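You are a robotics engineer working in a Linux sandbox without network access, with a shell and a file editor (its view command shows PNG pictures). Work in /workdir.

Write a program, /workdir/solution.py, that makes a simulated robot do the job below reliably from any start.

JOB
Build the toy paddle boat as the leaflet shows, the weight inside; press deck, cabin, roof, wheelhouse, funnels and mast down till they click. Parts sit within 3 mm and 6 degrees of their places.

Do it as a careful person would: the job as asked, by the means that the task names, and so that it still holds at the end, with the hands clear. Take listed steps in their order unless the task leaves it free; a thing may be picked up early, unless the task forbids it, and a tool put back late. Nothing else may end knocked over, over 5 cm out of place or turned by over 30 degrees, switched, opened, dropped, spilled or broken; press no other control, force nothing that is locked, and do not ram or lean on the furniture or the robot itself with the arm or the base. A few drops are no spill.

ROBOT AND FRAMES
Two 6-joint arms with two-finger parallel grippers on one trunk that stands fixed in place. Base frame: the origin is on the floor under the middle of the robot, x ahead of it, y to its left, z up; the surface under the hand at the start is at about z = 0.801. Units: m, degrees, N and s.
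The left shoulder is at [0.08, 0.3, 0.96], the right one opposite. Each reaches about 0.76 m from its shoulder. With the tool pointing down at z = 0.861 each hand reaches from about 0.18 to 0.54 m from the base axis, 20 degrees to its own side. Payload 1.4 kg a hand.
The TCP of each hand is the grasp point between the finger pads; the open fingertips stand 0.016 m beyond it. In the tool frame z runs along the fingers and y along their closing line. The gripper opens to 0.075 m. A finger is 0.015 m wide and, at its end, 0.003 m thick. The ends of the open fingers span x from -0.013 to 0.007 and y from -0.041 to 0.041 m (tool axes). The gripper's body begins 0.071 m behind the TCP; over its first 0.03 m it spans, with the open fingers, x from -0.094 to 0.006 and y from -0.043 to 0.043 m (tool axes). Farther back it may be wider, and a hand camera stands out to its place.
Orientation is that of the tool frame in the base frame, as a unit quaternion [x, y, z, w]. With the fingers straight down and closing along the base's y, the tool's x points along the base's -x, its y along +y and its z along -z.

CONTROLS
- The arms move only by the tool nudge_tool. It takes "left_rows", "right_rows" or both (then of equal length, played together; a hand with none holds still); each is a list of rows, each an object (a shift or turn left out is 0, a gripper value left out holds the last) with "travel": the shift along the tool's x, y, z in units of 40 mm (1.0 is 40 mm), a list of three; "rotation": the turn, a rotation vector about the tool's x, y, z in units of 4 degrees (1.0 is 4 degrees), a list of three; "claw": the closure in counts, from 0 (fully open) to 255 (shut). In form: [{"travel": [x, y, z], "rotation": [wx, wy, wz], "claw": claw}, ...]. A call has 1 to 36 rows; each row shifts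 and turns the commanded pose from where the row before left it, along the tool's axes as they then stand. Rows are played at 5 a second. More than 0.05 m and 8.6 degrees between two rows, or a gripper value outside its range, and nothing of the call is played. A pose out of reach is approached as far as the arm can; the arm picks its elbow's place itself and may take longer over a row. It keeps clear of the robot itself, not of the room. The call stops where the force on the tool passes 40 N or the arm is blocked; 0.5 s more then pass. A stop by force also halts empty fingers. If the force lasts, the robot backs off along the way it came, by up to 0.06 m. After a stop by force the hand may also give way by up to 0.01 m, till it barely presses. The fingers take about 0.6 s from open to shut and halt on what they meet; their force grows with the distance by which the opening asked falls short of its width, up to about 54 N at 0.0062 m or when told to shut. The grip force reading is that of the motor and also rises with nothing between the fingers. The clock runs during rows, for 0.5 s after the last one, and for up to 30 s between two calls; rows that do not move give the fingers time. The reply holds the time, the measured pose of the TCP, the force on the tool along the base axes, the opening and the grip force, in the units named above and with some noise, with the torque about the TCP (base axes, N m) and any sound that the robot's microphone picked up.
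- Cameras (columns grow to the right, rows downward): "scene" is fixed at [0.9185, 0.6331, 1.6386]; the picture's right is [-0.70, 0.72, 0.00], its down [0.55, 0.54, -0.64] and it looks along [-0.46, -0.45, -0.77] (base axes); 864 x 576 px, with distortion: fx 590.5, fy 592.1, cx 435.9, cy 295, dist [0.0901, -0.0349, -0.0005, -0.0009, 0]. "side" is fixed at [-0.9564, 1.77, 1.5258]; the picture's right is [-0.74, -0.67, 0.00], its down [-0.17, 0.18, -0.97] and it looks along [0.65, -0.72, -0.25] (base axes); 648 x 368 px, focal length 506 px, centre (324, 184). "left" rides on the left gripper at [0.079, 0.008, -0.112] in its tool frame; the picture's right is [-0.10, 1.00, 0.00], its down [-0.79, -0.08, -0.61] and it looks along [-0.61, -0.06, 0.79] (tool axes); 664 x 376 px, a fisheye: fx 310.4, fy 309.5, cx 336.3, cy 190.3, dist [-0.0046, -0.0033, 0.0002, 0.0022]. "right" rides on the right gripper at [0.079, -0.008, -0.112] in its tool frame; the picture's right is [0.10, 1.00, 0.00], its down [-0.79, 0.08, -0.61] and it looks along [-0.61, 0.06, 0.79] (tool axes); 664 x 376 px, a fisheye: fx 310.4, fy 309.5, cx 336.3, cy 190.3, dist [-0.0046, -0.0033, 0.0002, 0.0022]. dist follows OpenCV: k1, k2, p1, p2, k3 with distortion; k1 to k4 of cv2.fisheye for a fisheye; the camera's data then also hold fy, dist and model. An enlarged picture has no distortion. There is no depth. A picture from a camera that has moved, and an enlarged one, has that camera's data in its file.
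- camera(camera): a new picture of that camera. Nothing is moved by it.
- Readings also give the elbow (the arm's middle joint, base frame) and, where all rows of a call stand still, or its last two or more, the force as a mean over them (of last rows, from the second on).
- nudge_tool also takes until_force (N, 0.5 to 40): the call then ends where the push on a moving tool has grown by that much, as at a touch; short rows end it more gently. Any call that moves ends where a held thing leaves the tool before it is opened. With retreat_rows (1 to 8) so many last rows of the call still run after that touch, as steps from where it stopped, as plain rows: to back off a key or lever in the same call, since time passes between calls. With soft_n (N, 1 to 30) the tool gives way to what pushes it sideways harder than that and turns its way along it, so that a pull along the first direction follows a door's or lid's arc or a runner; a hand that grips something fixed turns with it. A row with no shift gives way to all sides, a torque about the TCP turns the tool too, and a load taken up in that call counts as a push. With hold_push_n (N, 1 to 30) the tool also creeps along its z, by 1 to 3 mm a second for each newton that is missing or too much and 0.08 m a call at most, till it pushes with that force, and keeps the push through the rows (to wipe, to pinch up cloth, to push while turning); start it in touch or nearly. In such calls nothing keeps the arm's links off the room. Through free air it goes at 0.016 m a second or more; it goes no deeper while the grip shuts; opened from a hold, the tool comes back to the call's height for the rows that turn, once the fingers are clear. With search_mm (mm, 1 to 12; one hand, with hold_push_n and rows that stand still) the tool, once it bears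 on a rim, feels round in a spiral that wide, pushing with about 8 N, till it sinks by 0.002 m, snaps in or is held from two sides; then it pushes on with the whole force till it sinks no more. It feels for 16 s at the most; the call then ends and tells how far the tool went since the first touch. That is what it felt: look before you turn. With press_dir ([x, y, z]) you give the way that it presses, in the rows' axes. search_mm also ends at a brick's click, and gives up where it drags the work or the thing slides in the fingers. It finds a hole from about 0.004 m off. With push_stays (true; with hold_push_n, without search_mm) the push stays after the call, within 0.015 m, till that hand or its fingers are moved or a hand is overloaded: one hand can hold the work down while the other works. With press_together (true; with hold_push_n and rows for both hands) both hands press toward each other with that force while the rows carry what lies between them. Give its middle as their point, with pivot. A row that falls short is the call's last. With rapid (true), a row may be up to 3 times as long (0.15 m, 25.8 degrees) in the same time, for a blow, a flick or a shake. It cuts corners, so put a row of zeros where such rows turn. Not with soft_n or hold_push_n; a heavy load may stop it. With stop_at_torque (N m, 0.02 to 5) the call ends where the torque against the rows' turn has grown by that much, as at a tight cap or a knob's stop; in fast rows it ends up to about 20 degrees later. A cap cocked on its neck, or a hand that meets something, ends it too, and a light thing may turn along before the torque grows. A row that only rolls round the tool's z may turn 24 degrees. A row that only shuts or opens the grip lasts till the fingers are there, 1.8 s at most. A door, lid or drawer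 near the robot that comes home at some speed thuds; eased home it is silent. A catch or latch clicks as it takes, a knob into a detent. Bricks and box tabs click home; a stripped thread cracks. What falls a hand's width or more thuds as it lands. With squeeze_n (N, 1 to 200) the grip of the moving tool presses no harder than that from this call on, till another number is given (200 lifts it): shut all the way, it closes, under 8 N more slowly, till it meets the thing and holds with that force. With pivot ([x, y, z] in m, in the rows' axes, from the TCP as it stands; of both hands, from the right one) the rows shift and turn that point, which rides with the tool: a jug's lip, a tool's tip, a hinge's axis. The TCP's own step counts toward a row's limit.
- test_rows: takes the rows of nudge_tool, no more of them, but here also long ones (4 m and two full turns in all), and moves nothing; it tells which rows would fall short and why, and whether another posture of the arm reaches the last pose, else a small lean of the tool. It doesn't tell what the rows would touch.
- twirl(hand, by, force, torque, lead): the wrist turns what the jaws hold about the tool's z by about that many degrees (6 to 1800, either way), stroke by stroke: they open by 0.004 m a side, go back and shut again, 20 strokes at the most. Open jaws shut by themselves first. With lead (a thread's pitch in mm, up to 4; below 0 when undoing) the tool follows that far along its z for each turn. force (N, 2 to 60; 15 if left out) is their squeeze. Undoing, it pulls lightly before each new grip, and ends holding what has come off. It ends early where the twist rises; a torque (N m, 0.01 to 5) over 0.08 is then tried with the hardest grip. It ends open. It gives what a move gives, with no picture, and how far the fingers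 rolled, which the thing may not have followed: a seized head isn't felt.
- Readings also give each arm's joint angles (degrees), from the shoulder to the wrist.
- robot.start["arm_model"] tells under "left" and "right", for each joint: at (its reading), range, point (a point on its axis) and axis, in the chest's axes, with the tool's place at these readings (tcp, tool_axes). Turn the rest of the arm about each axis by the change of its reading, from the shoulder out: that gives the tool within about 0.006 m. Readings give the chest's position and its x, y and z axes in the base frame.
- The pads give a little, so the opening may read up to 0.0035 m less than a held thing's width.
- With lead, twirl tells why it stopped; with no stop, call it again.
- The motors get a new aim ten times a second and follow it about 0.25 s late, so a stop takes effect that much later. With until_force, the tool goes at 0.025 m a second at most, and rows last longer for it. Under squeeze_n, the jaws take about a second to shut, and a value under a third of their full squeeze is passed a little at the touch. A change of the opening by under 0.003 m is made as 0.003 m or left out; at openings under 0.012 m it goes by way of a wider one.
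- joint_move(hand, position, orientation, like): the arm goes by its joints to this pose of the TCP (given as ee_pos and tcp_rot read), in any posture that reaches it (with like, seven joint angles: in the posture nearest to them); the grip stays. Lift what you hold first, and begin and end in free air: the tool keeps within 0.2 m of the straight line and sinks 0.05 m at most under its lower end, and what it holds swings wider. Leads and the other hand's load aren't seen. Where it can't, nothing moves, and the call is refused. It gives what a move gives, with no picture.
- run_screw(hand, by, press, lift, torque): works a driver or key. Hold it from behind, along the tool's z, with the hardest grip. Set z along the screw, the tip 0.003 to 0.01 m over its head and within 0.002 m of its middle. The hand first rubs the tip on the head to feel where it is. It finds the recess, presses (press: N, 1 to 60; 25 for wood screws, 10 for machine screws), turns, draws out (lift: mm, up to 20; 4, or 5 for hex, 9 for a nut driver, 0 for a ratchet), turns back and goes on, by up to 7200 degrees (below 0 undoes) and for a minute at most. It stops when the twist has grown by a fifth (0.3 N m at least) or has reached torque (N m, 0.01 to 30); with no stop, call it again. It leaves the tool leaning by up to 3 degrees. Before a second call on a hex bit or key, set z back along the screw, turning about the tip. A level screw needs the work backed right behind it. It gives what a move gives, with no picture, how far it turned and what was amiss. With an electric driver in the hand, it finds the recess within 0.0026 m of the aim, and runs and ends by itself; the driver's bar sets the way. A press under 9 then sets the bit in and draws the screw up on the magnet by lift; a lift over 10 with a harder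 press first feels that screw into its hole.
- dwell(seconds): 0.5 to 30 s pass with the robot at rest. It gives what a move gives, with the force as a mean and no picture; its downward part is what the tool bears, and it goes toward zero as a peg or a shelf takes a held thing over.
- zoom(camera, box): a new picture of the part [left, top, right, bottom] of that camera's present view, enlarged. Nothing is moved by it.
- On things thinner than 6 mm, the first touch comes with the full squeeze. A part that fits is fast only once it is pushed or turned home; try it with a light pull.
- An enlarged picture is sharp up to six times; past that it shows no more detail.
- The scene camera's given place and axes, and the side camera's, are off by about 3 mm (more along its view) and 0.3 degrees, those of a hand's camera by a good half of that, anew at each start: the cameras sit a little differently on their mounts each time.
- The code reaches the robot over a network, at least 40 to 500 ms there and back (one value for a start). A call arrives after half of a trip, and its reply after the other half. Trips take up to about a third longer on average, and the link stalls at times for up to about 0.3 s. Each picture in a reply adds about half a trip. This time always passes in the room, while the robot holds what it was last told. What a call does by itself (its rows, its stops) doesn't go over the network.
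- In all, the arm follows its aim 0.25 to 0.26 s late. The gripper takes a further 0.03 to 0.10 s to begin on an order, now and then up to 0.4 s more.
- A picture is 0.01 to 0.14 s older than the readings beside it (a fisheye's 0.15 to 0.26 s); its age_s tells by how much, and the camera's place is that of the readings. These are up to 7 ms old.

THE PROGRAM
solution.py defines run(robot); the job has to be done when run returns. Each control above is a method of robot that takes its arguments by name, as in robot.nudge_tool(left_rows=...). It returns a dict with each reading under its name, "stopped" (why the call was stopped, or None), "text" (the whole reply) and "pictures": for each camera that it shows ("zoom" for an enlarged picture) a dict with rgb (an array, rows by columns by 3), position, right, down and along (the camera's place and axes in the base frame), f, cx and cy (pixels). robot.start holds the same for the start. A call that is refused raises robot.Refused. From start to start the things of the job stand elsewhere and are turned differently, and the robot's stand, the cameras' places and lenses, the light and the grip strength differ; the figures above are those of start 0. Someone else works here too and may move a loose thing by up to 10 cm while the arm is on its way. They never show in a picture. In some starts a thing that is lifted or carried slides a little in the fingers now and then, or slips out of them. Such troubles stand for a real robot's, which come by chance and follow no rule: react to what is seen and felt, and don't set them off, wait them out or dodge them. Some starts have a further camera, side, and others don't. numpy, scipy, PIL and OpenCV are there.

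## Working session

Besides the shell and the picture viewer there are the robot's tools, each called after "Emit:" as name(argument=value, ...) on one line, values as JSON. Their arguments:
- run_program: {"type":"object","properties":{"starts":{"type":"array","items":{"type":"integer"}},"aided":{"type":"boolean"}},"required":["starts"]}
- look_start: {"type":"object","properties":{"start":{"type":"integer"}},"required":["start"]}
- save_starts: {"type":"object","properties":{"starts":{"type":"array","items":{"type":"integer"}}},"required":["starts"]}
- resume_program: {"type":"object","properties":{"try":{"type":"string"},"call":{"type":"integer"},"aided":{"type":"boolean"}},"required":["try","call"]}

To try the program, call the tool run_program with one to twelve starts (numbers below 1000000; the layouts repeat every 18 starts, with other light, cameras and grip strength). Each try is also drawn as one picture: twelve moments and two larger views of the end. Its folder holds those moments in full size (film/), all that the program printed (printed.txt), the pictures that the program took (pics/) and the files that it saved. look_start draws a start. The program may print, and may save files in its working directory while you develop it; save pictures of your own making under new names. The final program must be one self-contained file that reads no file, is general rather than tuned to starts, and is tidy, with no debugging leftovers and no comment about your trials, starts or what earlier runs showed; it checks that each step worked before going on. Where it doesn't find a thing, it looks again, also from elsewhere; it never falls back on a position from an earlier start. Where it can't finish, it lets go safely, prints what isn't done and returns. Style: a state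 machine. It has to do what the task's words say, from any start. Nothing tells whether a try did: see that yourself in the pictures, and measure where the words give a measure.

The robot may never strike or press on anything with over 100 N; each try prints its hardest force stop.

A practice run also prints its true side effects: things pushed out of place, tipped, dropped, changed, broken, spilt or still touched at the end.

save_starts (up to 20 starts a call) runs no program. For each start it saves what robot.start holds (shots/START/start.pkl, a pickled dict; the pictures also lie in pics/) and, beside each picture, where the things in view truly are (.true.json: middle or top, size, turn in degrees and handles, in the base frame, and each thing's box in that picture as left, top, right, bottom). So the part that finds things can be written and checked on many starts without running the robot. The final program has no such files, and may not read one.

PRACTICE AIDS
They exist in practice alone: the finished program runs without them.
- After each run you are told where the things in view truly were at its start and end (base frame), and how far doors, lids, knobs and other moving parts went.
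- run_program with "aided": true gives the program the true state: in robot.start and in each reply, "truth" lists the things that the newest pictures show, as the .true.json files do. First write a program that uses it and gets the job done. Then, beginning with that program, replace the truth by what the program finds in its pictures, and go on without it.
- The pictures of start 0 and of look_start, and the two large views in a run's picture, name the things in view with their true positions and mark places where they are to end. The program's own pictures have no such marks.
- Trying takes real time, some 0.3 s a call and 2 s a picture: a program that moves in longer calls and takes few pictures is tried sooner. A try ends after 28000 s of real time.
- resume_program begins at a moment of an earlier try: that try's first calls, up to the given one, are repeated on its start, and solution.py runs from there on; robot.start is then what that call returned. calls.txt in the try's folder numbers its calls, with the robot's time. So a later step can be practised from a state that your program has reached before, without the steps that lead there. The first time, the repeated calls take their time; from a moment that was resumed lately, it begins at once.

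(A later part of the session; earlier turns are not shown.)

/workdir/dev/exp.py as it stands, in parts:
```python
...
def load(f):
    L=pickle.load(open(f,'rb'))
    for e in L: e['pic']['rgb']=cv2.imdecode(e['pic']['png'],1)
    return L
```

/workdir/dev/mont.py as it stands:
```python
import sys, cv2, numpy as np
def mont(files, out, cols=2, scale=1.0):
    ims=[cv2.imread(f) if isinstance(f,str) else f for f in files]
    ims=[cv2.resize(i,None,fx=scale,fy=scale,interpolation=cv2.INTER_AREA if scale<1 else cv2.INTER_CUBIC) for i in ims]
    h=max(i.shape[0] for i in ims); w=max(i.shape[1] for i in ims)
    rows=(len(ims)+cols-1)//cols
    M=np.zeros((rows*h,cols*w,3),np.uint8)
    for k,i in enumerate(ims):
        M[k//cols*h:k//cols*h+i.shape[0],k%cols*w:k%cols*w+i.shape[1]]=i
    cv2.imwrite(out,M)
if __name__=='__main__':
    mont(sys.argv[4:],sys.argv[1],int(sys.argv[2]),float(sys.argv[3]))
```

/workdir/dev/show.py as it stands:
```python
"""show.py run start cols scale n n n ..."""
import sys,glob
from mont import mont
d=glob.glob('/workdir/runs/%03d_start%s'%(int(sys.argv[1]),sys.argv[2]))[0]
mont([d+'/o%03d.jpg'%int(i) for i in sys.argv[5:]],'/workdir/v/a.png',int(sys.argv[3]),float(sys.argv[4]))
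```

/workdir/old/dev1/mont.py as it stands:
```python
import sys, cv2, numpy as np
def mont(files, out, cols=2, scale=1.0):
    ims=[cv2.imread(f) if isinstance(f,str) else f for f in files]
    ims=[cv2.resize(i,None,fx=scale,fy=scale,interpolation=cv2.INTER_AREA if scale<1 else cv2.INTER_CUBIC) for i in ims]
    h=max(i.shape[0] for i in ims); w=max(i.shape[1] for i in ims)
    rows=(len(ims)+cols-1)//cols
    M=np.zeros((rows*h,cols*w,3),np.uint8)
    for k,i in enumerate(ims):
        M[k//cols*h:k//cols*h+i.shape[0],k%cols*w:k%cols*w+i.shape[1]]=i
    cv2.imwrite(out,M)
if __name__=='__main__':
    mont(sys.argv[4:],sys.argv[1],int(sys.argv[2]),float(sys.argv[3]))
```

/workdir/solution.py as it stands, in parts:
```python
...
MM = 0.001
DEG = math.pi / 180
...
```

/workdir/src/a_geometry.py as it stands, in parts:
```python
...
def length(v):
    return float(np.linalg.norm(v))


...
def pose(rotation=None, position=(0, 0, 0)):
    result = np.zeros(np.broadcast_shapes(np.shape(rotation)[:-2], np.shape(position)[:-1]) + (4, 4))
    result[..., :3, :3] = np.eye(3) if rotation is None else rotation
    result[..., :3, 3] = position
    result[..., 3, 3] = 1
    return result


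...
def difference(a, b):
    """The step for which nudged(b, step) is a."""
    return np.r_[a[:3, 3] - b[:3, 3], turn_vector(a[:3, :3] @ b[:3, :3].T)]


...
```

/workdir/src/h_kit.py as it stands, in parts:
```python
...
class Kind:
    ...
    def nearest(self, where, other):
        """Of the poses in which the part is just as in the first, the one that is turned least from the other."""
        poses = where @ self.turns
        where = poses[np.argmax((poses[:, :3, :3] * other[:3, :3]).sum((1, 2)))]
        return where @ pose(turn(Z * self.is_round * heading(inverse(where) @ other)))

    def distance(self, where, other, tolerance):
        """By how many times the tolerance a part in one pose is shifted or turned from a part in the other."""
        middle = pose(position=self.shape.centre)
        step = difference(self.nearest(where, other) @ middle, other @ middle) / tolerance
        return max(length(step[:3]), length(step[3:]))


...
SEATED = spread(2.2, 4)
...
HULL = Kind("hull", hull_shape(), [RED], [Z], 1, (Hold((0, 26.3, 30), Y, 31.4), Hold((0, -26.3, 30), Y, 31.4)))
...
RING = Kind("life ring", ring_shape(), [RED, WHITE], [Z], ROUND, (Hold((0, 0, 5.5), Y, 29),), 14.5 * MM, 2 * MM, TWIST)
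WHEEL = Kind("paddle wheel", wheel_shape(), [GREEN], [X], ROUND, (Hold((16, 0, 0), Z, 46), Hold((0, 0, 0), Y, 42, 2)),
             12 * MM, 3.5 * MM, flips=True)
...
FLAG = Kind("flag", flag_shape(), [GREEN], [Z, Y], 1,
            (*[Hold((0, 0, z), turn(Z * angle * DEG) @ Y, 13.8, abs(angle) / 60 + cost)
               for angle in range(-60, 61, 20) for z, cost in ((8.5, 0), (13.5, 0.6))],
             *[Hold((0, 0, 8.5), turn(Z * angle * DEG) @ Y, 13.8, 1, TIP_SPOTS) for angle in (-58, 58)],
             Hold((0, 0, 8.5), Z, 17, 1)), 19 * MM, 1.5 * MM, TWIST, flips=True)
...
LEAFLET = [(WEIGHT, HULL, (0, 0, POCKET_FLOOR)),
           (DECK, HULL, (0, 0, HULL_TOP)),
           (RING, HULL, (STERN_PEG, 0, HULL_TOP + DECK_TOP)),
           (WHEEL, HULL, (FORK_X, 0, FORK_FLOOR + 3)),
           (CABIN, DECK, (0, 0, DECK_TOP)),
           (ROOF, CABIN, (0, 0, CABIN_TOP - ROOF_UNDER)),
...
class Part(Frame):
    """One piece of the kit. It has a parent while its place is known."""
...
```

```bash
cd /workdir && tail -22 runs/021_start6/out.txt | sed -E 's/ +/ /g' | cut -c1-230; cd dev; timeout 60 python show.py 21 6 2 1.0 220 221; cat ../src/g_fit.py
```

```text
1165 c674 p215 move right 2 miss [-0.1 0.4 -0.4 -0.2 0.3 -0.1] trim [ 0.9 0.2 0.1 -0.3 -0.4 -0.3] F [ 0.6 0.8 -0.4]
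1165 c676 p217 look board 0.70/4 hull 0.25/12 deck 0.81/59 cabin 0.11/28 roof 0.76/66 wheelho 0.71/99 funnel 0.24/6 funnel 0.41/47 mast 0.71/138 flag 0.74/87
1165 c676 p217 above [-0.4 0.5 2. -0.4 0.4 0.1]
1168 c677 p217 move right 5 miss [-1.2 0.4 1.8 -0.2 -0.1 0. ] trim [ 1. -0.1 0.4 -0.1 -0.6 -0.2] F [1.2 0.2 0.5]
1170 c678 p217 move right 5 miss [-0.8 0.5 0.4 -0.2 -0.2 -0.1] trim [ 1. -0.1 0.4 -0.1 -0.6 -0.2] F [1.5 0.4 0.1]
1170 c678 p217 down [-0.7 0.5 1.9 -0.2 -0.2 -0.1]
1170 c678 p217 CHECK flag
1171 c679 p217 opening 29.8 29.2
1173 c680 p217 move right 6 miss [ 0.3 0.7 2.7 -0.2 0.3 -0.1] trim [0. 0. 5. 0. 0. 0.] F [ 0.1 -0.5 0.3]
1173 c682 p219 look hull 0.52/35 deck 0.90/70 wheel 0.36/0 cabin 0.18/40 roof 0.73/82 wheelho 0.69/150 funnel 0.75/32 funnel 0.44/41 mast 0.60/131 flag 0.82/160 board 0.71/0
1173 c682 p219 CHECKED flag False 0.82 [-0.8 0.9 -0.2 -0.9 -1.6 0.2] ('true', [([85.9, 1.1, 84. , 1. , 0. ])])
1173 c682 p219 CHOOSE flag
1173 c682 p219 INSPECT flag
1178 c683 p219 aim right [18.3 33.1 63.7 81.5 28.3 88.6] of 134
1181 c685 p220 look board 0.81/82 hull 0.22/38 deck 0.93/61 wheel 0.67/0 cabin 0.18/69 roof 0.52/25 wheelho 0.72/104 funnel 0.78/122 funnel 0.62/93 mast 0.56/70 flag 0.88/82
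1188 c686 p220 aim left [ -39.2 38.6 52.6 72.5 -4.6 -105.9] of 100
1197 c689 p221 look board 0.55/14 hull 0.14/48 deck 0.76/70 ring 0.51/105 wheel 0.73/77 cabin 0.16/32 roof 0.42/37 wheelho 0.62/74 funnel 0.68/111 funnel 0.56/106 mast 0.47/8
1197 c689 p221 INSPECTED ring True ('true', [([-48.3, 0.1, 18. , 118. , 0. ])])
1197 c689 p221 INSPECTED wheel True ('true', [([-97.5, -2.5, 10. , 0. , 79. ])])
1197 c689 p221 INSPECTED flag True ('true', [([85.9, 1.1, 84. , 1. , 0. ])])
1197 c689 p221 FINISH flag
1206 c691 p221 cpu 90
from f_view import *  # build: drop


# ----------------------------------------------------------------------------
# Fitting the edges of the models to pictures
# ----------------------------------------------------------------------------

FINEST_REACH, LEAST_FIRST_REACH, NEAR = 0.5 * MM, 4 * MM, 0.33


class Outline:
    """The edges of one body that should show in one view, and where the picture has them."""

    def __init__(self, view, body, bodies):
        self.view, self.body = view, body
        shape = body.shape
        eye = apply(inverse(body.pose), view.eye)
        facing = (shape.normals @ eye > shape.offsets)[shape.edge_faces]
        self.index = np.flatnonzero((facing[:, 0] != facing[:, 1]) | (facing[:, 0] & shape.edge_sharp))
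        pixels, depth, across, run = self.place()
        keep = np.flatnonzero(view.holds(pixels, 4) & (depth > 0.03))
        if len(keep):
            covered = np.cumsum(run[keep])
            keep = keep[np.diff(covered // max(3, covered[-1] / 200), prepend=0) > 0]
            pixels, aside = pixels[keep], 0.4 * across[keep]
            reach, paint = view.cast(np.vstack([pixels - aside, pixels + aside]), bodies)
            reach, paint = reach.reshape(2, -1), paint.reshape(2, -1)
            shown = reach.max(0) > depth[keep] - MM
            keep, self.paints, self.behind = keep[shown], paint[:, shown], (reach > reach[::-1])[:, shown]
            self.paints[self.paints == STEEL] = MIRROR
            self.border = (self.paints[0] != self.paints[1]) | (self.paints[0] == MIRROR)
        self.index = self.index[keep]

    def place(self):
        """Pixel, depth, unit normal and length in pixels of each piece of edge."""
        where, shape = self.body.pose, self.body.shape
        self.points = apply(where, shape.edge_points[self.index])
        ends = self.points + shape.edge_runs[self.index] @ where[:3, :3].T
        (pixels, ends), (depth, _) = self.view.project(np.stack([self.points, ends]))
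        return pixels, depth, unit(ends - pixels)[:, ::-1] * (1, -1), np.linalg.norm(ends - pixels, axis=1)

    def match(self, reach):
        """Look across each piece of edge, up to reach metres, for the step in colour that suits it best."""
        view = self.view
        pixels, depth, across, _ = self.place()
        self.scale = view.focal / depth
        span = max(reach * self.scale.mean(), 2.0)
        stride = max(1.0, span / 20)
        count = int(span / stride) + 5
        steps = np.arange(-count, count + 1) * stride
        line = pixels[:, None] + steps[:, None] * across[:, None]
        strip = np.concatenate([line + k * across[:, None, ::-1] * (1, -1) for k in (-1.5, 0, 1.5)])
        colours = cv2.remap(view.rgb, strip.astype(np.float32), None, cv2.INTER_LINEAR, borderMode=cv2.BORDER_REPLICATE)
        colours = colours.reshape(3, len(pixels), -1, 3).mean(0, dtype=np.float32)
        slope, steps = np.linalg.norm(colours[:, 3:-1] - colours[:, 1:-3], axis=2), steps[3:-3]
        before, here, after = slope[:, :-2], slope[:, 1:-1], slope[:, 2:]
        floor = 4 + 0.04 * colours[:, 3:-3].max(2)
        codes = colour_codes(colours * view.gain)
        codes = np.array([[codes[:, :-6], codes[:, 6:]], [codes[:, 1:-5], codes[:, 5:-1]]])
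        like, swapped = (LIKENESS[paints[..., None], codes] for paints in (self.paints, self.paints[::-1]))
        fits = 0.1 + 0.9 * np.maximum(like, 0.7 * (self.behind & self.border)[..., None] * (1 - swapped)).max(0)
        merit = here**2 / (here**2 + floor**2) * fits.prod(0) * ((here >= before) & (here > after))
        nearness = 1 / (1 + (steps / span) ** 2)
        best = (np.arange(len(pixels)), np.argmax(merit * nearness**2 * here**0.3, 1))
        before, here, after = before[best], here[best], after[best]
        peak = np.clip((after - before) / np.maximum(4 * here - 2 * (before + after), 1e-6), -1, 1)
        self.found = pixels + (steps[best[1]] + stride * peak)[:, None] * across
        self.across, self.merit, self.span = across, merit[best], span
        self.trust = self.merit * np.where(self.border, 1, (self.paints[0] != BLACK) * (0.4 if reach < 2.5 * MM else 0.05))

    def derivative(self, belief):
        """The slots of the frames that move these edges in the picture, and how far each step moves each piece."""
        _, depth, across, _ = self.place()
        camera = self.view.frame.pose
        local = apply(inverse(camera), self.points)
        pull = np.c_[across, -(across * local[:, :2]).sum(1) / depth] @ camera[:3, :3].T
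        carriers, holders = self.body.lineage(), self.view.frame.lineage()
        slots, columns = [], []
        for frame in carriers + holders:
            sign = (frame in carriers) - (frame in holders)
            if sign and frame in belief.slots:
                axes = np.eye(3) if frame.parent is None else frame.parent.pose[:3, :3]
                columns += [sign * pull @ axes, sign * np.cross(self.points - frame.pose[:3, 3], pull) @ axes]
                slots.append(belief.slots[frame])
        return np.concatenate(slots), np.hstack(columns)

    def doubt(self, belief):
        """How far the edges may lie from where they are believed, in metres."""
        slots, derivative = self.derivative(belief)
        return math.sqrt((derivative @ belief.covariance[np.ix_(slots, slots)] * derivative).sum(1).mean())

    def misses(self):
        return ((self.place()[0] - self.found) * self.across).sum(1)

    def agreement(self):
        """For each piece of edge, from 0 to 1, how well the picture shows it where it should be."""
        slack = np.maximum(0.9, 0.35 * MM * self.scale)
        return self.merit * np.exp(-0.5 * (self.misses() / slack) ** 2)


def fit(belief, views, targets, bodies):
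    """Move the belief's frames till the targets' edges lie on the pictures' edges; returns the outlines."""
    stiffness = np.linalg.inv(belief.covariance)
    system, total, reaches, edges, widest = stiffness, np.zeros(len(stiffness)), {}, [], math.inf
    for stage in range(12):
        if stage > 2 and widest < 1.5 * FINEST_REACH:
            break
        if stage < 2 or widest > 2 * MM:
            edges = [Outline(view, body, bodies) for view in views for body in targets]
            edges = [outline for outline in edges if len(outline.index) >= 4]
        widest = 0
        for outline in edges:
            key = outline.view, outline.body
            reaches[key] = reaches.get(key) or max(2.5 * outline.doubt(belief), LEAST_FIRST_REACH)
            reach = max(reaches[key] * 0.55**stage, FINEST_REACH)
            outline.match(reach)
            widest = max(widest, reach)
        for tolerance in (0.8, 0.35):
            system, slope = stiffness.copy(), stiffness @ total
            for outline in edges:
                miss, (slots, derivative) = outline.misses(), outline.derivative(belief)
                noise = ((0.15 * outline.span / outline.scale) ** 2 + (0.1 * MM) ** 2) * (1 + len(miss) / 20)
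                weight = outline.trust / (1 + (miss / (tolerance * outline.span)) ** 2) ** 2 / noise
                system[np.ix_(slots, slots)] += derivative.T @ (derivative * weight[:, None])
                slope[slots] += derivative.T @ (miss / outline.scale * weight)
            step = np.linalg.solve(system, -slope)
            total += step
            for frame, slot in belief.slots.items():
                frame.move(step[slot])
    covariance = np.linalg.inv(system)
    belief.covariance = (covariance + covariance.T) / 2
    return edges


def showing(edges):
    """How many pieces of border should show from near by."""
    return sum(outline.border.sum() for outline in edges
               if length(outline.view.eye - outline.body.centre) < NEAR + 2 * outline.body.shape.radius)


def agreement(edges):
    """From 0 to 1, how well the pictures bear out the edges. Those within one paint often show faintly."""
    found = sum(outline.agreement() @ np.where(outline.border, 1, 0.6) for outline in edges)
    return found / (4 + sum(np.where(outline.border, 1, 0.35).sum() for outline in edges))


def edges_of(body, edges):
    """The outlines of a body and of all that rides on it."""
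    return [outline for outline in edges if body in outline.body.lineage()]
```

View /workdir/v/a.png

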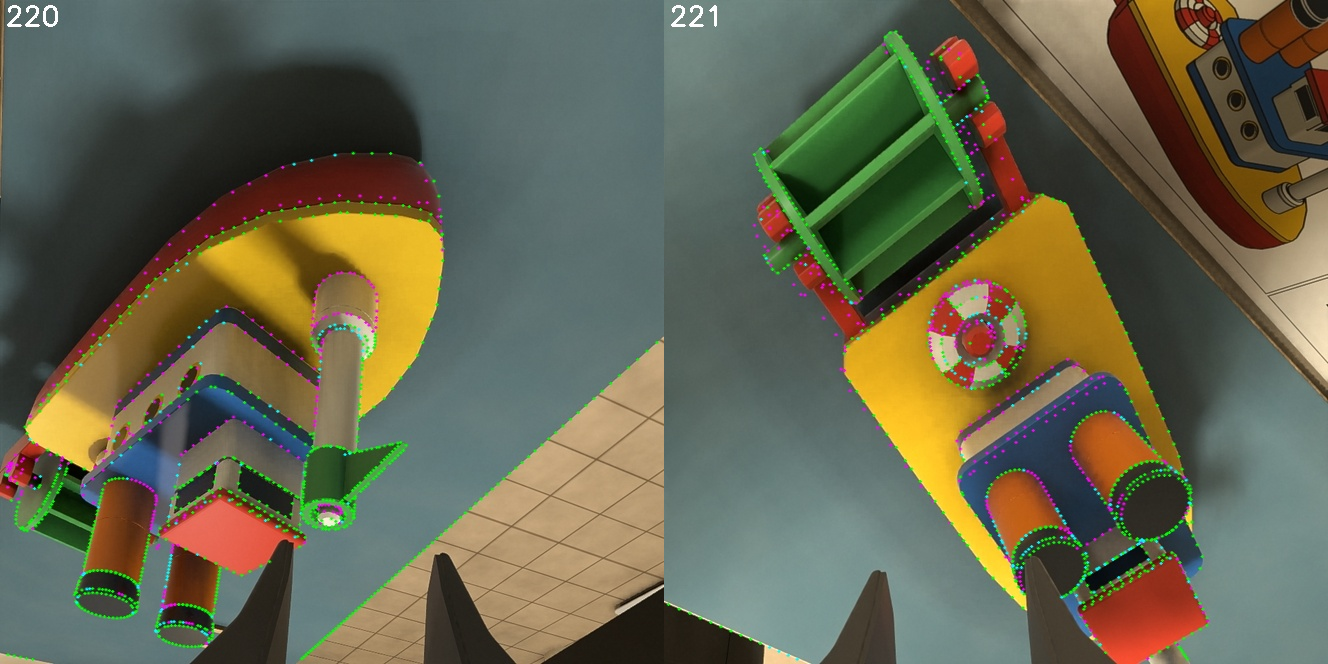

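```bash
cd /workdir && cat > dev/t45.py <<'E'
import sys,glob,pickle,numpy as np
sys.path.insert(0,'/workdir/src')
from h_kit import *
np.set_printoptions(precision=1,suppress=True,linewidth=200)
for g in sys.argv[1:]:
  rows=[]
  for d in sorted(glob.glob('/workdir/runs/%s_*'%g)):
    f=open(d+'/looks.pkl','rb'); L=[]
    try:
        while 1: L.append(pickle.load(f))
    except EOFError: pass
    P=L[-1]['parts']
    if any(p[1] is None for p in P): continue
    H=P[0][1]; out=[]
    seats={}
    for (k,s,seat),p in zip(LEAFLET,P[1:]):
        seats[k]=np.array(seat)*MM+(seats[s] if s is not HULL else 0)
        if k.clicks:
            home=H@pose(position=seats[k]); e=difference(k.nearest(p[1],home),home)
            out.append([length(e[:3])/MM,length(e[3:])/DEG])
    rows.append(out)
  rows=np.array(rows); print(g,'median mm',np.median(rows[...,0],0),'max',rows[...,0].max(0)); print('   deg',np.median(rows[...,1],0),'max',rows[...,1].max(0))
E
timeout 100 python dev/t45.py 021 025; cat dev/rs.py; cat src/j_arm.py
```

```text
021 median mm [0.4 0.8 1.  0.9 1.4 1.3 0.9] max [1.1 1.3 1.3 1.6 2.2 2.  1.7]
   deg [0.5 0.6 0.5 0.7 0.5 0.6 0.4] max [2.  2.1 1.8 2.1 1.5 1.7 1.4]
025 median mm [0.4 0.8 1.1 0.8 1.5 1.3 0.7] max [0.8 1.2 1.4 1.4 1.8 1.7 1.3]
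   deg [0.5 0.7 0.5 0.7 0.5 0.5 0.5] max [0.8 1.1 1.  1.3 1.  0.9 0.8]
"""restore a World from a record"""
from rec import *
def restore(R,r):
    w=World(R.start())
    for a,d in zip(w.arms,r['arms']):
        a.q,a.width=d['q'],d['width']; a.base.local,a.offsets.local,a.play.local,a.camera.local,a.hand.local=d['base'],d['offsets'],d['play'],d['camera'],d['hand']; a.stretch_error.local=d.get('stretch_error',np.zeros(6)); a.halt(); a.last_seen=a.q
        for way,f in zip(FINGER_SHAPES,a.fingers): f.local=pose(position=way*Y*a.width/2)
        for f in (a.base,a.offsets,a.camera): w.belief.reset(f,spread(.01,.01))
    w.board.local=r['board']; w.belief.reset(w.board,spread(.01,.01))
    for p,(nme,where,done,held) in zip(w.parts,r['parts']):
        if where is None: continue
        arm=min(w.arms,key=lambda a:length(a.hand.pose[:3,3]-where[:3,3]))
        w.place(p,where,arm.hand if held else p.support if done else w.board,spread(1,1)); p.done=done
        if held: arm.held=p
    return w
def look(R,n): return [l for l in R.looks if l['n']==n][0]
from i_find import *  # build: drop


# ----------------------------------------------------------------------------
# An arm: its readings, and where its hand and camera truly are
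# ----------------------------------------------------------------------------

OPEN = 0.075
FINGER_SHAPES, PALM_SHAPE, WRIST_SHAPE = {way: finger_shape(way) for way in (1, -1)}, palm_shape(), wrist_shape()
FOREARM_SHAPE = Shape(prism(circle(40, sides=8), 0, FOREARM / MM, OTHER), spacing=100)
JOINT_PLAY = np.radians([0.2, 0.2, 0.25, 0.4, 0.4, 0.25])

# Balls that enclose the hand: middle in tool axes and radius, in millimetres
HAND_BALLS = np.array([(-5, 38, -5, 24), (-5, -38, -5, 24), (-20, 45, -50, 38), (-20, -45, -50, 38), (-65, 40, -75, 42),
                       (-65, -40, -75, 42), (-35, 0, -100, 50), (-44, 0, -165, 50), (35, 0, -127, 25), (82, 0, -125, 26)]) * MM
BALL_RADII = np.r_[HAND_BALLS[:, 3], np.full(9, 0.052)]


class Arm:
    def __init__(self, name, belief, start):
        self.name, self.belief = name, belief
        self.base, self.hand = Frame(pose(position=arm_base(name))), Frame(np.eye(4), shape=PALM_SHAPE)
        self.fingers = [Frame(np.eye(4), self.hand, shape) for shape in FINGER_SHAPES.values()]
        self.offsets, self.play, self.stretch_error = Errors(), Errors(), Errors()
        self.read(start)
        self.lens = start["pictures"][name]
        self.mount = inverse(forward(name, self.q)[0]) @ camera_pose(self.lens)
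        self.camera = Frame(self.mount, self.hand)
        self.last_seen, self.held = self.q, None
        self.halt()
        belief.reset(self.base, spread([12, 5, 5], [0.5, 0.7, 0.5]))
        belief.reset(self.offsets, np.radians([0.5, 1, 1.2, 3, 2, 2.5]))
        belief.reset(self.play, JOINT_PLAY)
        belief.reset(self.stretch_error, spread([8, 1.5, 1.5], 0.01))
        belief.reset(self.camera, spread(2, 0.2))
        self.predict()

    def halt(self):
        """Note that the arm's command stands where the arm does."""
        self.aim = self.target = self.q
        self.sent, self.trim = forward(self.name, self.q)[0], np.zeros(6)

    def read(self, reply):
        def reading(key):
            return np.array(reply[f"{self.name}_{key}"])

        self.q = solve_joints(self.name, pose(Rotation.from_quat(reading("tcp_rot")).as_matrix(), reading("ee_pos")))[0]
        self.width = float(reading("width"))
        self.force = reading("force")  # dev
        self.hand.local = self.tool(self.q)
        for way, finger in zip(FINGER_SHAPES, self.fingers):
            finger.local = pose(position=way * Y * self.width / 2)

    def read_picture(self, picture):
        self.q = solve_joints(self.name, camera_pose(picture) @ inverse(self.mount))[0]
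        self.hand.local = self.tool(self.q)

    def predict(self):
        """Tell the belief how sure the hand's pose is after the moves since the last picture."""
        moved_by = abs(self.q - self.last_seen).max()
        kept = math.exp(-moved_by / (30 * DEG)) * (0.9 if moved_by > 0.2 * DEG else 0.98)
        self.play.local, self.last_seen = kept * self.play.local, self.q
        self.hand.local = self.tool(self.q)
        by_joints, by_base = jacobian(self.name, self.q), np.eye(6)
        by_base[:3, 3:] = -skew(self.hand.local[:3, 3] - self.base.local[:3, 3])
        play = JOINT_PLAY * max(1, length(self.stretch_error.local) / 0.012)
        self.belief.reset(self.play, play * math.sqrt(1 - kept**2), {self.play: kept * np.eye(6)})
        self.belief.reset(self.hand, spread(0.15, 0.06), {self.offsets: by_joints, self.play: by_joints, self.base: by_base,
                                                          self.stretch_error: stretch(self.q) * np.eye(6)})

    def unsettle(self):
        self.belief.loosen(self.base, spread([8, 5, 3], 0.3))
        self.belief.loosen(self.stretch_error, spread([10, 0, 0], 0))
        self.belief.loosen(self.play, 2 * JOINT_PLAY)
        self.predict()

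    @property
    def to_world(self):
        return self.base.local @ pose(position=-arm_base(self.name))

    @property
    def errors(self):
        return self.offsets.local + self.play.local

    def drift(self, q):
        return stretch(q) * self.stretch_error.local[:3]

    def tool(self, q):
        """Where the tool truly is at these joint readings."""
        return self.to_world @ shifted(forward(self.name, q + self.errors)[0], self.drift(q))

    def joints(self, tool):
        """The joint readings that bring the tool truly there, and their room to the limits."""
        tool, q = inverse(self.to_world) @ tool, self.q
        for _ in range(2 + int(length(self.stretch_error.local) / 0.01)):
            q, room = solve_joints(self.name, shifted(tool, -self.drift(q)), self.errors)
        return q, room

    def nearest_joints(self, tool):
        """Where the tool is out of reach as it stands, it leans outwards as far as it has to."""
        leans, outwards = np.arange(0, 45, 1.5) * DEG, tool[..., None, :3, 3] - self.base.local[:3, 3]
        turns = turn((unit(np.cross(outwards, Z)) * leans[:, None]).reshape(-1, 3)).reshape(*tool.shape[:-2], -1, 3, 3)
        q, room = self.joints(pose(turns @ tool[..., None, :3, :3], tool[..., None, :3, 3]))
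        best = np.argmax(np.minimum(room, 0) - 0.05 * leans, -1)
        return np.clip(np.take_along_axis(q, best[..., None, None], -2)[..., 0, :], JOINT_LOW, JOINT_HIGH)

    def balls(self, q):
        """The middles of balls that enclose the hand, the wrist's yaw motor, the forearm (four) and the upper arm (four)."""
        tool, points, axes = forward(self.name, q + self.errors)
        shoulder, elbow, wrist = points[..., 1:2, :], points[..., 2:3, :], points[..., 3:4, :]
        along = np.arange(4)[:, None] / 4
        middles = [apply(tool, HAND_BALLS[:, :3]), (points + 0.06 * axes)[..., 4:5, :],
                   wrist + (elbow - wrist) * along, elbow + (shoulder - elbow) * along]
        return apply(self.to_world, np.concatenate(middles, -2) + self.drift(q)[..., None, :])

    def links(self, q):
        """The forearm and the wrist as bodies."""
        _, points, axes = forward(self.name, q + self.errors)
        elbow, wrist, centre = points[2:5] + self.drift(q)
        return [Frame(self.to_world @ pose(np.c_[np.cross(unit(run), axes[3]), -axes[3], unit(run)], start), shape=shape)
                for shape, start, run in ((FOREARM_SHAPE, elbow, wrist - elbow), (WRIST_SHAPE, wrist, centre - wrist))]

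    def box_round(self, point, radius):
        """The part of the hand camera's fisheye picture that holds a ball."""
        local = apply(inverse(self.camera.pose), point)
        size = np.array(self.lens["rgb"].shape[1::-1])
        middle = unit(local[:2]) * angle_between(local, Z) * self.lens["f"] + (self.lens["cx"], self.lens["cy"])
        half = np.clip(math.atan2(radius, length(local)) * self.lens["f"], 56, 260) * np.array([1, 0.5])
        middle = np.clip(middle, half, size - half)
        return [int(round(edge)) for edge in (*(middle - half), *(middle + half))]
```

```bash
cd /workdir && cat > dev/t46.py <<'E'
import sys,glob,pickle,numpy as np
sys.path.insert(0,'/workdir/src')
from h_kit import *
np.set_printoptions(precision=2,suppress=True,linewidth=200)
rows=[]
for g in sys.argv[1:]:
  for d in sorted(glob.glob('/workdir/runs/%s_*'%g)):
    f=open(d+'/looks.pkl','rb'); L=[]
    try:
        while 1: L.append(pickle.load(f))
    except EOFError: pass
    P=L[-1]['parts']
    if any(p[1] is None for p in P) or not all(p[2] for p in P[5:-1]): continue
    H=P[0][1]; out=[]; W={p[0]:p[1] for p in P}
    for (k,s,seat),p in zip(LEAFLET,P[1:]):
        out.append((p[1][:3,3]-W[s.name][:3,3])@H[:3,:3]/MM-seat)
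    out.append(np.r_[H[2,:2]/DEG,(H[2,3]-L[-1]['board'][2,3])/MM])
    rows.append(out)
rows=np.array(rows)
for n,m,s in zip([l[0].name for l in LEAFLET]+['hull tilt,z'],np.median(rows,0),rows.std(0)): print('%12s'%n,m,s)
E
timeout 100 python dev/t46.py 021 022 023 025
```

```text
      weight [-0.07 -0.1   0.07] [0.39 0.39 0.07]
        deck [-0.14  0.07  0.26] [0.17 0.17 0.23]
   life ring [-0.08  0.3   0.34] [0.48 0.52 0.35]
paddle wheel [0.2  0.36 0.01] [0.37 0.75 0.33]
       cabin [-0.06 -0.03  0.38] [0.14 0.2  0.15]
        roof [-0.26 -0.22 -0.01] [0.47 0.26 0.18]
  wheelhouse [-0.35 -0.05 -0.38] [0.59 0.21 0.25]
      funnel [-0.34 -0.09  0.33] [0.5  0.13 0.2 ]
      funnel [-0.41 -0.04  0.19] [0.5  0.14 0.22]
        mast [-0.12  0.05  0.8 ] [0.17 0.22 0.32]
        flag [-0.02 -0.37 -0.04] [0.36 0.4  2.47]
 hull tilt,z [ 0.06 -0.3   1.18] [0.16 0.35 0.37]
```

```bash
cd /workdir && cat > dev/t47.py <<'E'
import sys,glob,pickle,numpy as np
sys.path.insert(0,'/workdir/src')
from h_kit import *
np.set_printoptions(precision=2,suppress=True,linewidth=200)
rows=[]
for g in sys.argv[1:]:
  for d in sorted(glob.glob('/workdir/runs/%s_*'%g)):
    f=open(d+'/looks.pkl','rb'); L=[]
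    try:
        while 1: L.append(pickle.load(f))
    except EOFError: pass
    P=L[-1]['parts']
    if any(p[1] is None for p in P) or not all(p[2] for p in P[5:-1]): continue
    H=P[0][1]; W={p[0]:p[1] for p in P}
    rows.append([k.distance(p[1],pose(H[:3,:3],W[s.name][:3,3])@Part(k,None,seat).seat,SEATED) for (k,s,seat),p in zip(LEAFLET,P[1:]) if k in (RING,WHEEL,FLAG)])
print(np.sort(np.array(rows),0)[::-1][:8].T)
E
timeout 100 python dev/t47.py 021 022 023 025; cat src/l_plan.py
```

```text
[[0.97 0.62 0.6  0.53 0.52 0.46 0.45 0.45]
 [1.1  0.83 0.81 0.67 0.66 0.65 0.62 0.59]
 [0.79 0.77 0.73 0.68 0.66 0.64 0.53 0.49]]
from k_world import *  # build: drop


# ----------------------------------------------------------------------------
# Planning: free room, routes, viewpoints and grips
# ----------------------------------------------------------------------------

TRUNK_FRONT, STAND_OFF = 0.135, 0.045
WIDENING = np.array([0.15, 0.15, 0.05])  # how fast a route has to gain free room on leaving its ends
HANDY, EASY_REACH = np.array([0.38, -0.03]), 0.5


def backed_off(tool, by=STAND_OFF):
    return shifted(tool, -by * tool[:3, 2])


def hand_corners(width):
    """The hand's outermost points in tool axes."""
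    fingers = [shape.corners + way * Y * width / 2 + Z * MM for way, shape in FINGER_SHAPES.items()]
    return np.vstack([*fingers, PALM_SHAPE.corners])


def hand_skin(width):
    fingers = [shape.edge_points[::5] + way * Y * width / 2 for way, shape in FINGER_SHAPES.items()]
    return np.vstack([hand_corners(width), *fingers, PALM_SHAPE.edge_points])


class Room:
    """What is in an arm's way at the moment, but for some parts."""

    def __init__(self, world, arm, *but):
        self.arm, self.backdrop, self.to_board = arm, world.backdrop.shape, inverse(world.board.pose)
        self.bodies = world.fixtures + [part for part in world.known if {arm.held, *but}.isdisjoint(part.lineage())]
        self.skins = [(body.centre, body.shape.radius, apply(body.pose, body.shape.skin)) for body in self.bodies]
        self.other_balls = world.other(arm).balls(world.other(arm).q)

    def points_near(self, middle, radius):
        near = [skin for centre, size, skin in self.skins if length(centre - middle) < radius + size + FAR]
        return np.vstack([np.zeros((0, 3)), *near])

    def hidden(self, tool, point, radius):
        """How much of a ball is screened from the hand's camera."""
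        eye = (tool @ self.arm.camera.local)[:3, 3]
        return np.mean(cast(eye, point + radius * directions(10) - eye, self.bodies)[0] < 1)

    def height(self, points):
        """How far the lowest of the points is above the board or the counter."""
        points = apply(self.to_board, points)
        return (points[..., 2] - ground_height(points, 2 * MM)).min(-1)

    def hand_gap(self, tool, width):
        """How far the hand is from the parts and from what stands behind the board."""
        points = apply(inverse(tool), self.points_near(apply(tool, (0, 0, -0.08)), 0.12))
        gaps = [shape.gap(points - way * Y * width / 2) for way, shape in FINGER_SHAPES.items()]
        behind = self.backdrop.gap(apply(self.to_board @ tool, hand_skin(width)))
        return min(*gaps, PALM_SHAPE.gap(points) - 2 * MM, behind)

    def arm_gap(self, q, with_other=True):
        """For each posture, how far the arm is from the trunk, from itself, from the counter and from the other arm."""
        balls, count = self.arm.balls(q), len(HAND_BALLS)

        def apart(these, radii, those, their_radii):
            distances = np.linalg.norm(these[..., :, None, :] - those[..., None, :, :], axis=-1)
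            return (distances - radii[:, None] - their_radii).min((-1, -2))

        hand, radii = balls[..., :count, :], BALL_RADII[:count]
        gaps = [(hand[..., 0] - radii).min(-1) - TRUNK_FRONT, apart(hand, radii, balls[..., -4:, :], BALL_RADII[-4:]),
                self.height(balls[..., count:-4, :]) - 0.05]
        if with_other:
            gaps.append(apart(balls, BALL_RADII, self.other_balls, BALL_RADII))
        return np.min(gaps, 0)

    def body_gap(self, shape, where):
        """How far a body is from the parts, from the board and from what stands behind it."""
        corners, near = apply(where, shape.corners), self.points_near(apply(where, shape.centre), shape.radius)
        return min(shape.gap(apply(inverse(where), near)), self.height(corners), self.backdrop.gap(apply(self.to_board, corners)))

    def wrist_gap(self, q):
        return self.body_gap(WRIST_SHAPE, self.arm.links(q)[1].pose)

    def gap(self, q):
        """How far the arm, and what it holds, is from everything in one posture."""
        arm, tool = self.arm, self.arm.tool(q)
        gaps = [self.arm_gap(q), self.wrist_gap(q), self.hand_gap(tool, arm.width), self.height(apply(tool, hand_corners(arm.width)))]
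        return min(*gaps, self.body_gap(arm.held.shape, tool @ arm.held.local) if arm.held else FAR)


def straight(start, goal, pitch=0.015):
    """Poses along the straight way, without the start."""
    step = difference(goal, start)
    count = 1 + int(max(length(step[:3]) / pitch, length(step[3:]) / (8.2 * DEG)))
    return nudged(start, step * np.arange(1, count + 1)[:, None] / count)


def route(room, goal):
    """The lowest free way to the goal's joints, and by how much it comes too close to something, if it does."""
    arm = room.arm
    first, last = arm.tool(arm.q), arm.tool(goal)
    along = np.linspace(0, 1, 2 + int(max(abs(goal - arm.q).max() / (7 * DEG), length(last[:3, 3] - first[:3, 3]) / 0.028)))[:, None]
    swing = arm.tool(arm.q + along * (goal - arm.q))
    line = pose(swing[:, :3, :3], first[:3, 3] + along * (last[:3, 3] - first[:3, 3]))
    bulge = shifted(line, X * 0.06 * np.sqrt(4 * along * (1 - along)))
    ends, best = [(first[:3, 3], room.gap(arm.q)), (last[:3, 3], room.gap(goal))], (None, math.inf)
    for rise, across in itertools.product((0, 0.03, 0.06, 0.09, 0.13, 0.18, 0.25), (line, swing, bulge)):
        across = across.copy()
        across[:, 2, 3] = np.maximum(across[:, 2, 3], min(first[2, 3], last[2, 3]) + rise)
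        way = arm.nearest_joints(np.concatenate([straight(first, across[0]), across[1:], straight(across[-1], last)]))
        tools, shortfall = arm.tool(way), 0
        for k in RANDOM.permutation(len(way)):
            wanted = min(15 * MM, *[gap - 2 * MM + length(WIDENING * (tools[k, :3, 3] - end)) for end, gap in ends])
            shortfall = max(shortfall, wanted - room.gap(way[k]))
            if shortfall > best[1]:
                break
        best = min(best, (way, shortfall), key=lambda choice: choice[1])
        if not shortfall:
            break
    return best


def viewpoints(room, point, distances, elevations):
    """Postures in which the hand's camera looks at the point past its fingers, and the camera's place in each."""
    arm, sight = room.arm, turn(-Y * 16 * DEG) @ Z
    azimuth, elevation, roll, distance = grid(np.arange(-135, 136, 15), elevations, (-25, 0, 25), distances).reshape(-1, 4).T
    rotations = (axis_turns(2, azimuth * DEG) @ axis_turns(1, (elevation - 74) * DEG) @ FINGERS_DOWN
                 @ turn(sight * roll[:, None] * DEG))
    eyes = point - distance[:, None] * (rotations @ sight)
    q, reach = arm.joints(pose(rotations, eyes - rotations @ arm.camera.local[:3, 3]))
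    free = (reach > 3 * DEG) & (room.arm_gap(q) > 0.025)
    return q[free], eyes[free]


# The room that may be left between an open finger and its part, and how deep a plan may let a fingertip touch
LEEWAYS, GRAZE = np.array([8, 5.5, 3.5]) * MM, 1.2 * MM


@dataclass
class Grip:
    """The tool's pose in a part's frame, and the part's width between the pads."""
    tool: np.ndarray
    width: float
    cost: float

    @property
    def openings(self):
        """With which the hand may come and go, from the widest."""
        return np.minimum(self.width + 2 * LEEWAYS, OPEN)

    def fits(self, width):
        return -4.5 * MM < width - self.width < 3 * MM


@cache
def grips_of(kind):
    """Every way of holding a part of this kind in which the hand touches it with the pads alone."""
    grips, tried = [], np.zeros((0, 4, 4))
    for hold, angle, way in itertools.product(kind.holds, range(0, 360, 15), (1, -1)):
        closing = way * hold.closing
        along = turn(hold.closing * angle * DEG) @ unit(np.cross(hold.closing, X if abs(closing[2]) > 0.5 else Z))
        middle = pose(np.c_[np.cross(closing, along), closing, along], np.array(hold.point) * MM)
        if (abs(tried - middle).max((1, 2)) < 1e-5).any():
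            continue
        tried = np.concatenate([tried, kind.turns @ middle])
        for x, z, cost in hold.spots:
            grip = Grip(middle @ pose(position=(-x * MM, 0, -z * MM)), hold.width * MM, hold.cost + cost)
            skin = apply(inverse(grip.tool), kind.shape.skin)
            gaps = (shape.gap(skin - side * Y * width / 2) for side, shape in FINGER_SHAPES.items()
                    for width in (grip.width + 4 * MM, grip.openings[0]))
            if PALM_SHAPE.gap(skin) > 6 * MM and all(gap > MM for gap in gaps):
                grips.append(grip)
    return grips


@dataclass
class Transfer:
    """One carry: the tool's pose in the part's frame, and the part's pose on the board or in the frame of its home."""
    arm: Arm
    part: Part
    grip: Grip
    grasp: np.ndarray
    onto: Frame
    place: np.ndarray
    opening_before: float
    opening_after: float
    cost: float

    @property
    def goal(self):
        return (self.part.home if self.onto is self.part.support else self.onto.pose) @ self.place


def free_places(world, part):
    """Poses in which the part can be put down on the board, with room round it and within easy reach."""
    pitch, corner = 4 * MM, np.array([-0.3, -0.6, 0])

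    def cells(points):
        return tuple(np.moveaxis(np.clip((points - corner)[..., :2] / pitch, 0, (149, 299)).astype(int), -1, 0))

    room, kind = Room(world, world.arms[0], part), part.kind
    free = np.ones((150, 300), np.uint8)
    free[cells(apply(room.to_board, room.points_near(world.board.pose[:3, 3], 1)))] = 0
    free[cells(np.r_[BOARD_HALF * MM, 0])[0]:] = 0
    free = cv2.distanceTransform(cv2.morphologyEx(free, cv2.MORPH_OPEN, None, iterations=2), cv2.DIST_L2, 3) * pitch
    spots, places = grid(np.arange(-0.075, 0.08, 0.005), np.arange(-0.39, 0.4, 0.01), [0]).reshape(-1, 3), []
    outline, remoteness = part.shape.skin[::1 + len(part.shape.skin) // 150], abs(apply(world.board.pose, spots)[:, 0] - HANDY[0])
    for rest in kind.rests[kind.rests[:, 2, 2] > -0.9][:2]:
        for yaw in [0] if kind.is_round and rest[2, 2] > 0.9 else range(0, 360, 30):
            poses = pose(turn(Z * yaw * DEG), spots) @ rest
            outlines = apply(poses, outline)
            gaps = free[cells(outlines)].min(1) * (ground_height(outlines) == 0).all(1)
            merit = np.where(gaps > 8 * MM, np.minimum(gaps, 0.035) - 0.25 * remoteness, -1)
            while merit.max() > -1:
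                places.append(world.board.pose @ poses[merit.argmax()])
                merit[np.linalg.norm(spots - spots[merit.argmax()], axis=1) < 0.1] = -1
    return places


class GripPlanner:
    """Finds the cheapest chain of carries from where a part is to where it is wanted.

    A hold is (place, side, grip, turn of the part). Its clearances are checked only when a chain would use it.
    """

    REGRIP = 4.0

    def __init__(self, world, part, shunned, ignored=None):
        self.world, self.part, self.shunned = world, part, shunned
        self.rooms, self.grips = [Room(world, arm, part, ignored) for arm in world.arms], grips_of(world.kind_of(part))
        holder = world.holder
        if holder:
            self.grips = self.grips + [Grip(inverse(part.local), holder.width + 0.5 * MM, 0)]
        self.tools = part.kind.turns @ np.array([grip.tool for grip in self.grips])[:, None]
        self.corners = np.array([apply(grip.tool, hand_corners(grip.openings[-1])) for grip in self.grips])
        self.places, self.costs, self.endings, self.openings, self.seat = [], [], [], {}, None
        self.add_place(part.pose)
        if holder:
            hold = world.arms.index(holder), len(self.grips) - 1, 0
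            self.costs[0].fill(np.inf)
            self.costs[0][hold], self.openings[(0, *hold)] = 0, holder.width

    def add_place(self, place, ending=np.inf):
        """Note a pose that the part may have, how awkward each hold is there, and the cost of leaving it there."""
        uphill = place[2] @ self.part.kind.turns
        heights = (self.corners @ uphill[:, :3].T).min(1) + uphill[:, 3] - self.world.board.pose[2, 3]
        above = heights > ground_height(apply(self.rooms[0].to_board, place[:3, 3]), -0.03) - GRAZE
        tools, costs = place @ self.tools[above], np.full((2, *above.shape), np.inf)
        lean = np.arccos(np.clip(-tools[:, 2, 2], -1, 1))
        for cost, arm in zip(costs, self.world.arms):
            if length(place[:3, 3] - arm_base(arm.name)) < 0.78:
                reach = arm.joints(tools)[1] / DEG
                cost[above] = np.where(reach > 1, 4 * np.maximum(1 - reach / 15, 0) ** 3 + 0.8 * lean**2, np.inf)
        self.places.append(place)
        self.costs.append(costs)
        self.endings.append(ending)

    def press_costs(self):
        """A wrist that is bent too far can't press the part home: then the part has to be taken anew on its seat."""
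        tools = self.places[self.seat] @ self.tools
        strain = np.array([abs(wind_up(arm.name, arm.joints(tools)[0])).max(-1) for arm in self.world.arms]) * FIRM_PUSH / MOST_WIND_UP
        return np.where(strain < 1, 2 * strain**2, strain * (10 if self.part.presses else 3))

    def crowding(self, place, side, grip, turned):
        """The cost of a hold for how close the hand comes to other things, and the opening at which that is least."""
        room, tool, grip = self.rooms[side], self.places[place] @ self.tools[grip, turned], self.grips[grip]
        above = shifted(tool, Z * (self.part.kind.depth + 12 * MM if place == self.seat else 5 * MM))
        q, reach = room.arm.joints(np.array([tool, above]))
        if reach.min() < 0 or min(*room.arm_gap(q, False), room.wrist_gap(q[0])) < 8 * MM or room.hand_gap(tool, grip.width) < 0:
            return np.inf, OPEN
        best = -np.inf, OPEN
        for opening, leeway in zip(grip.openings, LEEWAYS):
            leeway = min(leeway, 3 * (room.height(apply(tool, hand_corners(opening))) + GRAZE))
            if leeway > max(best[0], 0):
                gaps = [room.hand_gap(backed_off(tool, back), opening) for back in (0, 0.04)]
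                best = max(best, (min(leeway, *gaps), opening))
        failures = sum(length(difference(tool, other) / spread(12, 12)) < 1 for other in self.shunned)
        blind = place != self.seat and room.hidden(backed_off(tool, 0.02), apply(self.places[place], self.part.shape.centre), 0.01)
        return (np.inf if best[0] < -GRAZE else 4 * max(1 - best[0] / (7 * MM), 0) ** 2.5 + 1.5 * failures + 2 * blind), best[1]

    def cheapest_chain(self, links):
        """Its cost and its holds, two a carry. The links are the costs at the best turn, by place, side and grip."""
        links, fixed = links.reshape(len(links), -1), np.tile([grip.cost + self.REGRIP for grip in self.grips], 2)
        total, came_from = np.r_[0, np.full(len(links) - 1, np.inf)], {}
        for _ in range(min(4, len(links) - 1)):
            taken = total[:, None] + links
            left = taken.min(0) + fixed + links
            for place in np.flatnonzero(left.min(1) < total):
                total[place], hold = left[place].min(), left[place].argmin()
                came_from[place] = taken[:, hold].argmin(), *divmod(hold, len(self.grips))
        chain, place = [], np.argmin(total + self.endings)
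        while place in came_from:
            before, side, grip = came_from[place]
            chain = [(end, side, grip, self.costs[end][side, grip].argmin()) for end in (before, place)] + chain
            place = before
        return np.min(total + self.endings), chain

    def first_transfer(self):
        links = np.array([costs.min(2) for costs in self.costs])
        while True:
            cost, chain = self.cheapest_chain(links)
            fresh = [hold for hold in chain if hold not in self.openings]
            if not fresh:
                break
            for place, side, grip, turned in fresh:
                extra, self.openings[place, side, grip, turned] = self.crowding(place, side, grip, turned)
                self.costs[place][side, grip, turned] += extra
                links[place, side, grip] = self.costs[place][side, grip].min()
        self.result = cost, chain  # build: drop
        if not chain:
            return None
        (_, side, grip, taken), (place, _, _, left) = chain[:2]
        turns, on_board = self.part.kind.turns, self.rooms[0].to_board @ self.places[place]
        onto, where = (self.part.support, np.eye(4)) if place == self.seat else (self.world.board, on_board)
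        return Transfer(self.world.arms[side], self.part, self.grips[grip], self.tools[grip, taken], onto,
                        where @ turns[left] @ inverse(turns[taken]), self.openings[chain[0]], self.openings[chain[1]], cost)

    def to_seat(self):
        """The first carry on the part's way to its seat, or None."""
        self.seat = len(self.places)
        self.add_place(shifted(self.part.home, Z * self.part.kind.drop), 0)
        self.costs[self.seat] = 1.5 * self.costs[self.seat] + self.part.kind.clicks * self.press_costs()
        transfer = self.first_transfer()
        return transfer if transfer and transfer.cost < 2 * self.REGRIP + 1 else self.by_the_board(lambda place: np.inf)

    def by_the_board(self, ending):
        """The first carry if the part may be put down on the board; ending gives the cost of leaving it at a place."""
        for place in free_places(self.world, self.part):
            self.add_place(place, ending(place[:3, 3]))
        return self.first_transfer()


def reach_to(point):
    return min(length((point - arm_base(name))[:2]) for name in SIDE)


def next_transfer(world, part, shunned):
    """The next carry towards seating a part: of the part, of a boat that stands too far off, or of what is in the way."""
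    hull, held = world.hull, world.holder and world.holder.held
    far = reach_to(hull.pose[:3, 3])

    def nearer(place):
        return 30 * length(place[:2] - HANDY) if held or reach_to(place) < far - 0.03 else np.inf

    def aside(place):
        return 40 * sum(max(0.15 - length(place - body.centre), 0) for body in (part, hull))

    if held is hull or not held and far > EASY_REACH and len(shunned) < 5 and grips_of(world.kind_of(hull)):
        transfer = GripPlanner(world, hull, shunned).by_the_board(nearer)
        if transfer or held:
            return transfer
    transfer = GripPlanner(world, part, shunned).to_seat() if held in (None, part) else None
    if held:
        return transfer or GripPlanner(world, held, shunned).by_the_board(aside)
    cost = transfer.cost if transfer else np.inf
    for other in world.parts[1:] if cost > 4 * GripPlanner.REGRIP else []:
        near = min(length(other.centre - point) for point in (part.centre, part.home[:3, 3])) < 0.13
        if near and other.parent is world.board and other is not part:
            without = GripPlanner(world, part, shunned, other).to_seat()
            if without and without.cost + 1.5 * GripPlanner.REGRIP < cost:
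                return GripPlanner(world, other, shunned).by_the_board(aside) or transfer
    return transfer
```

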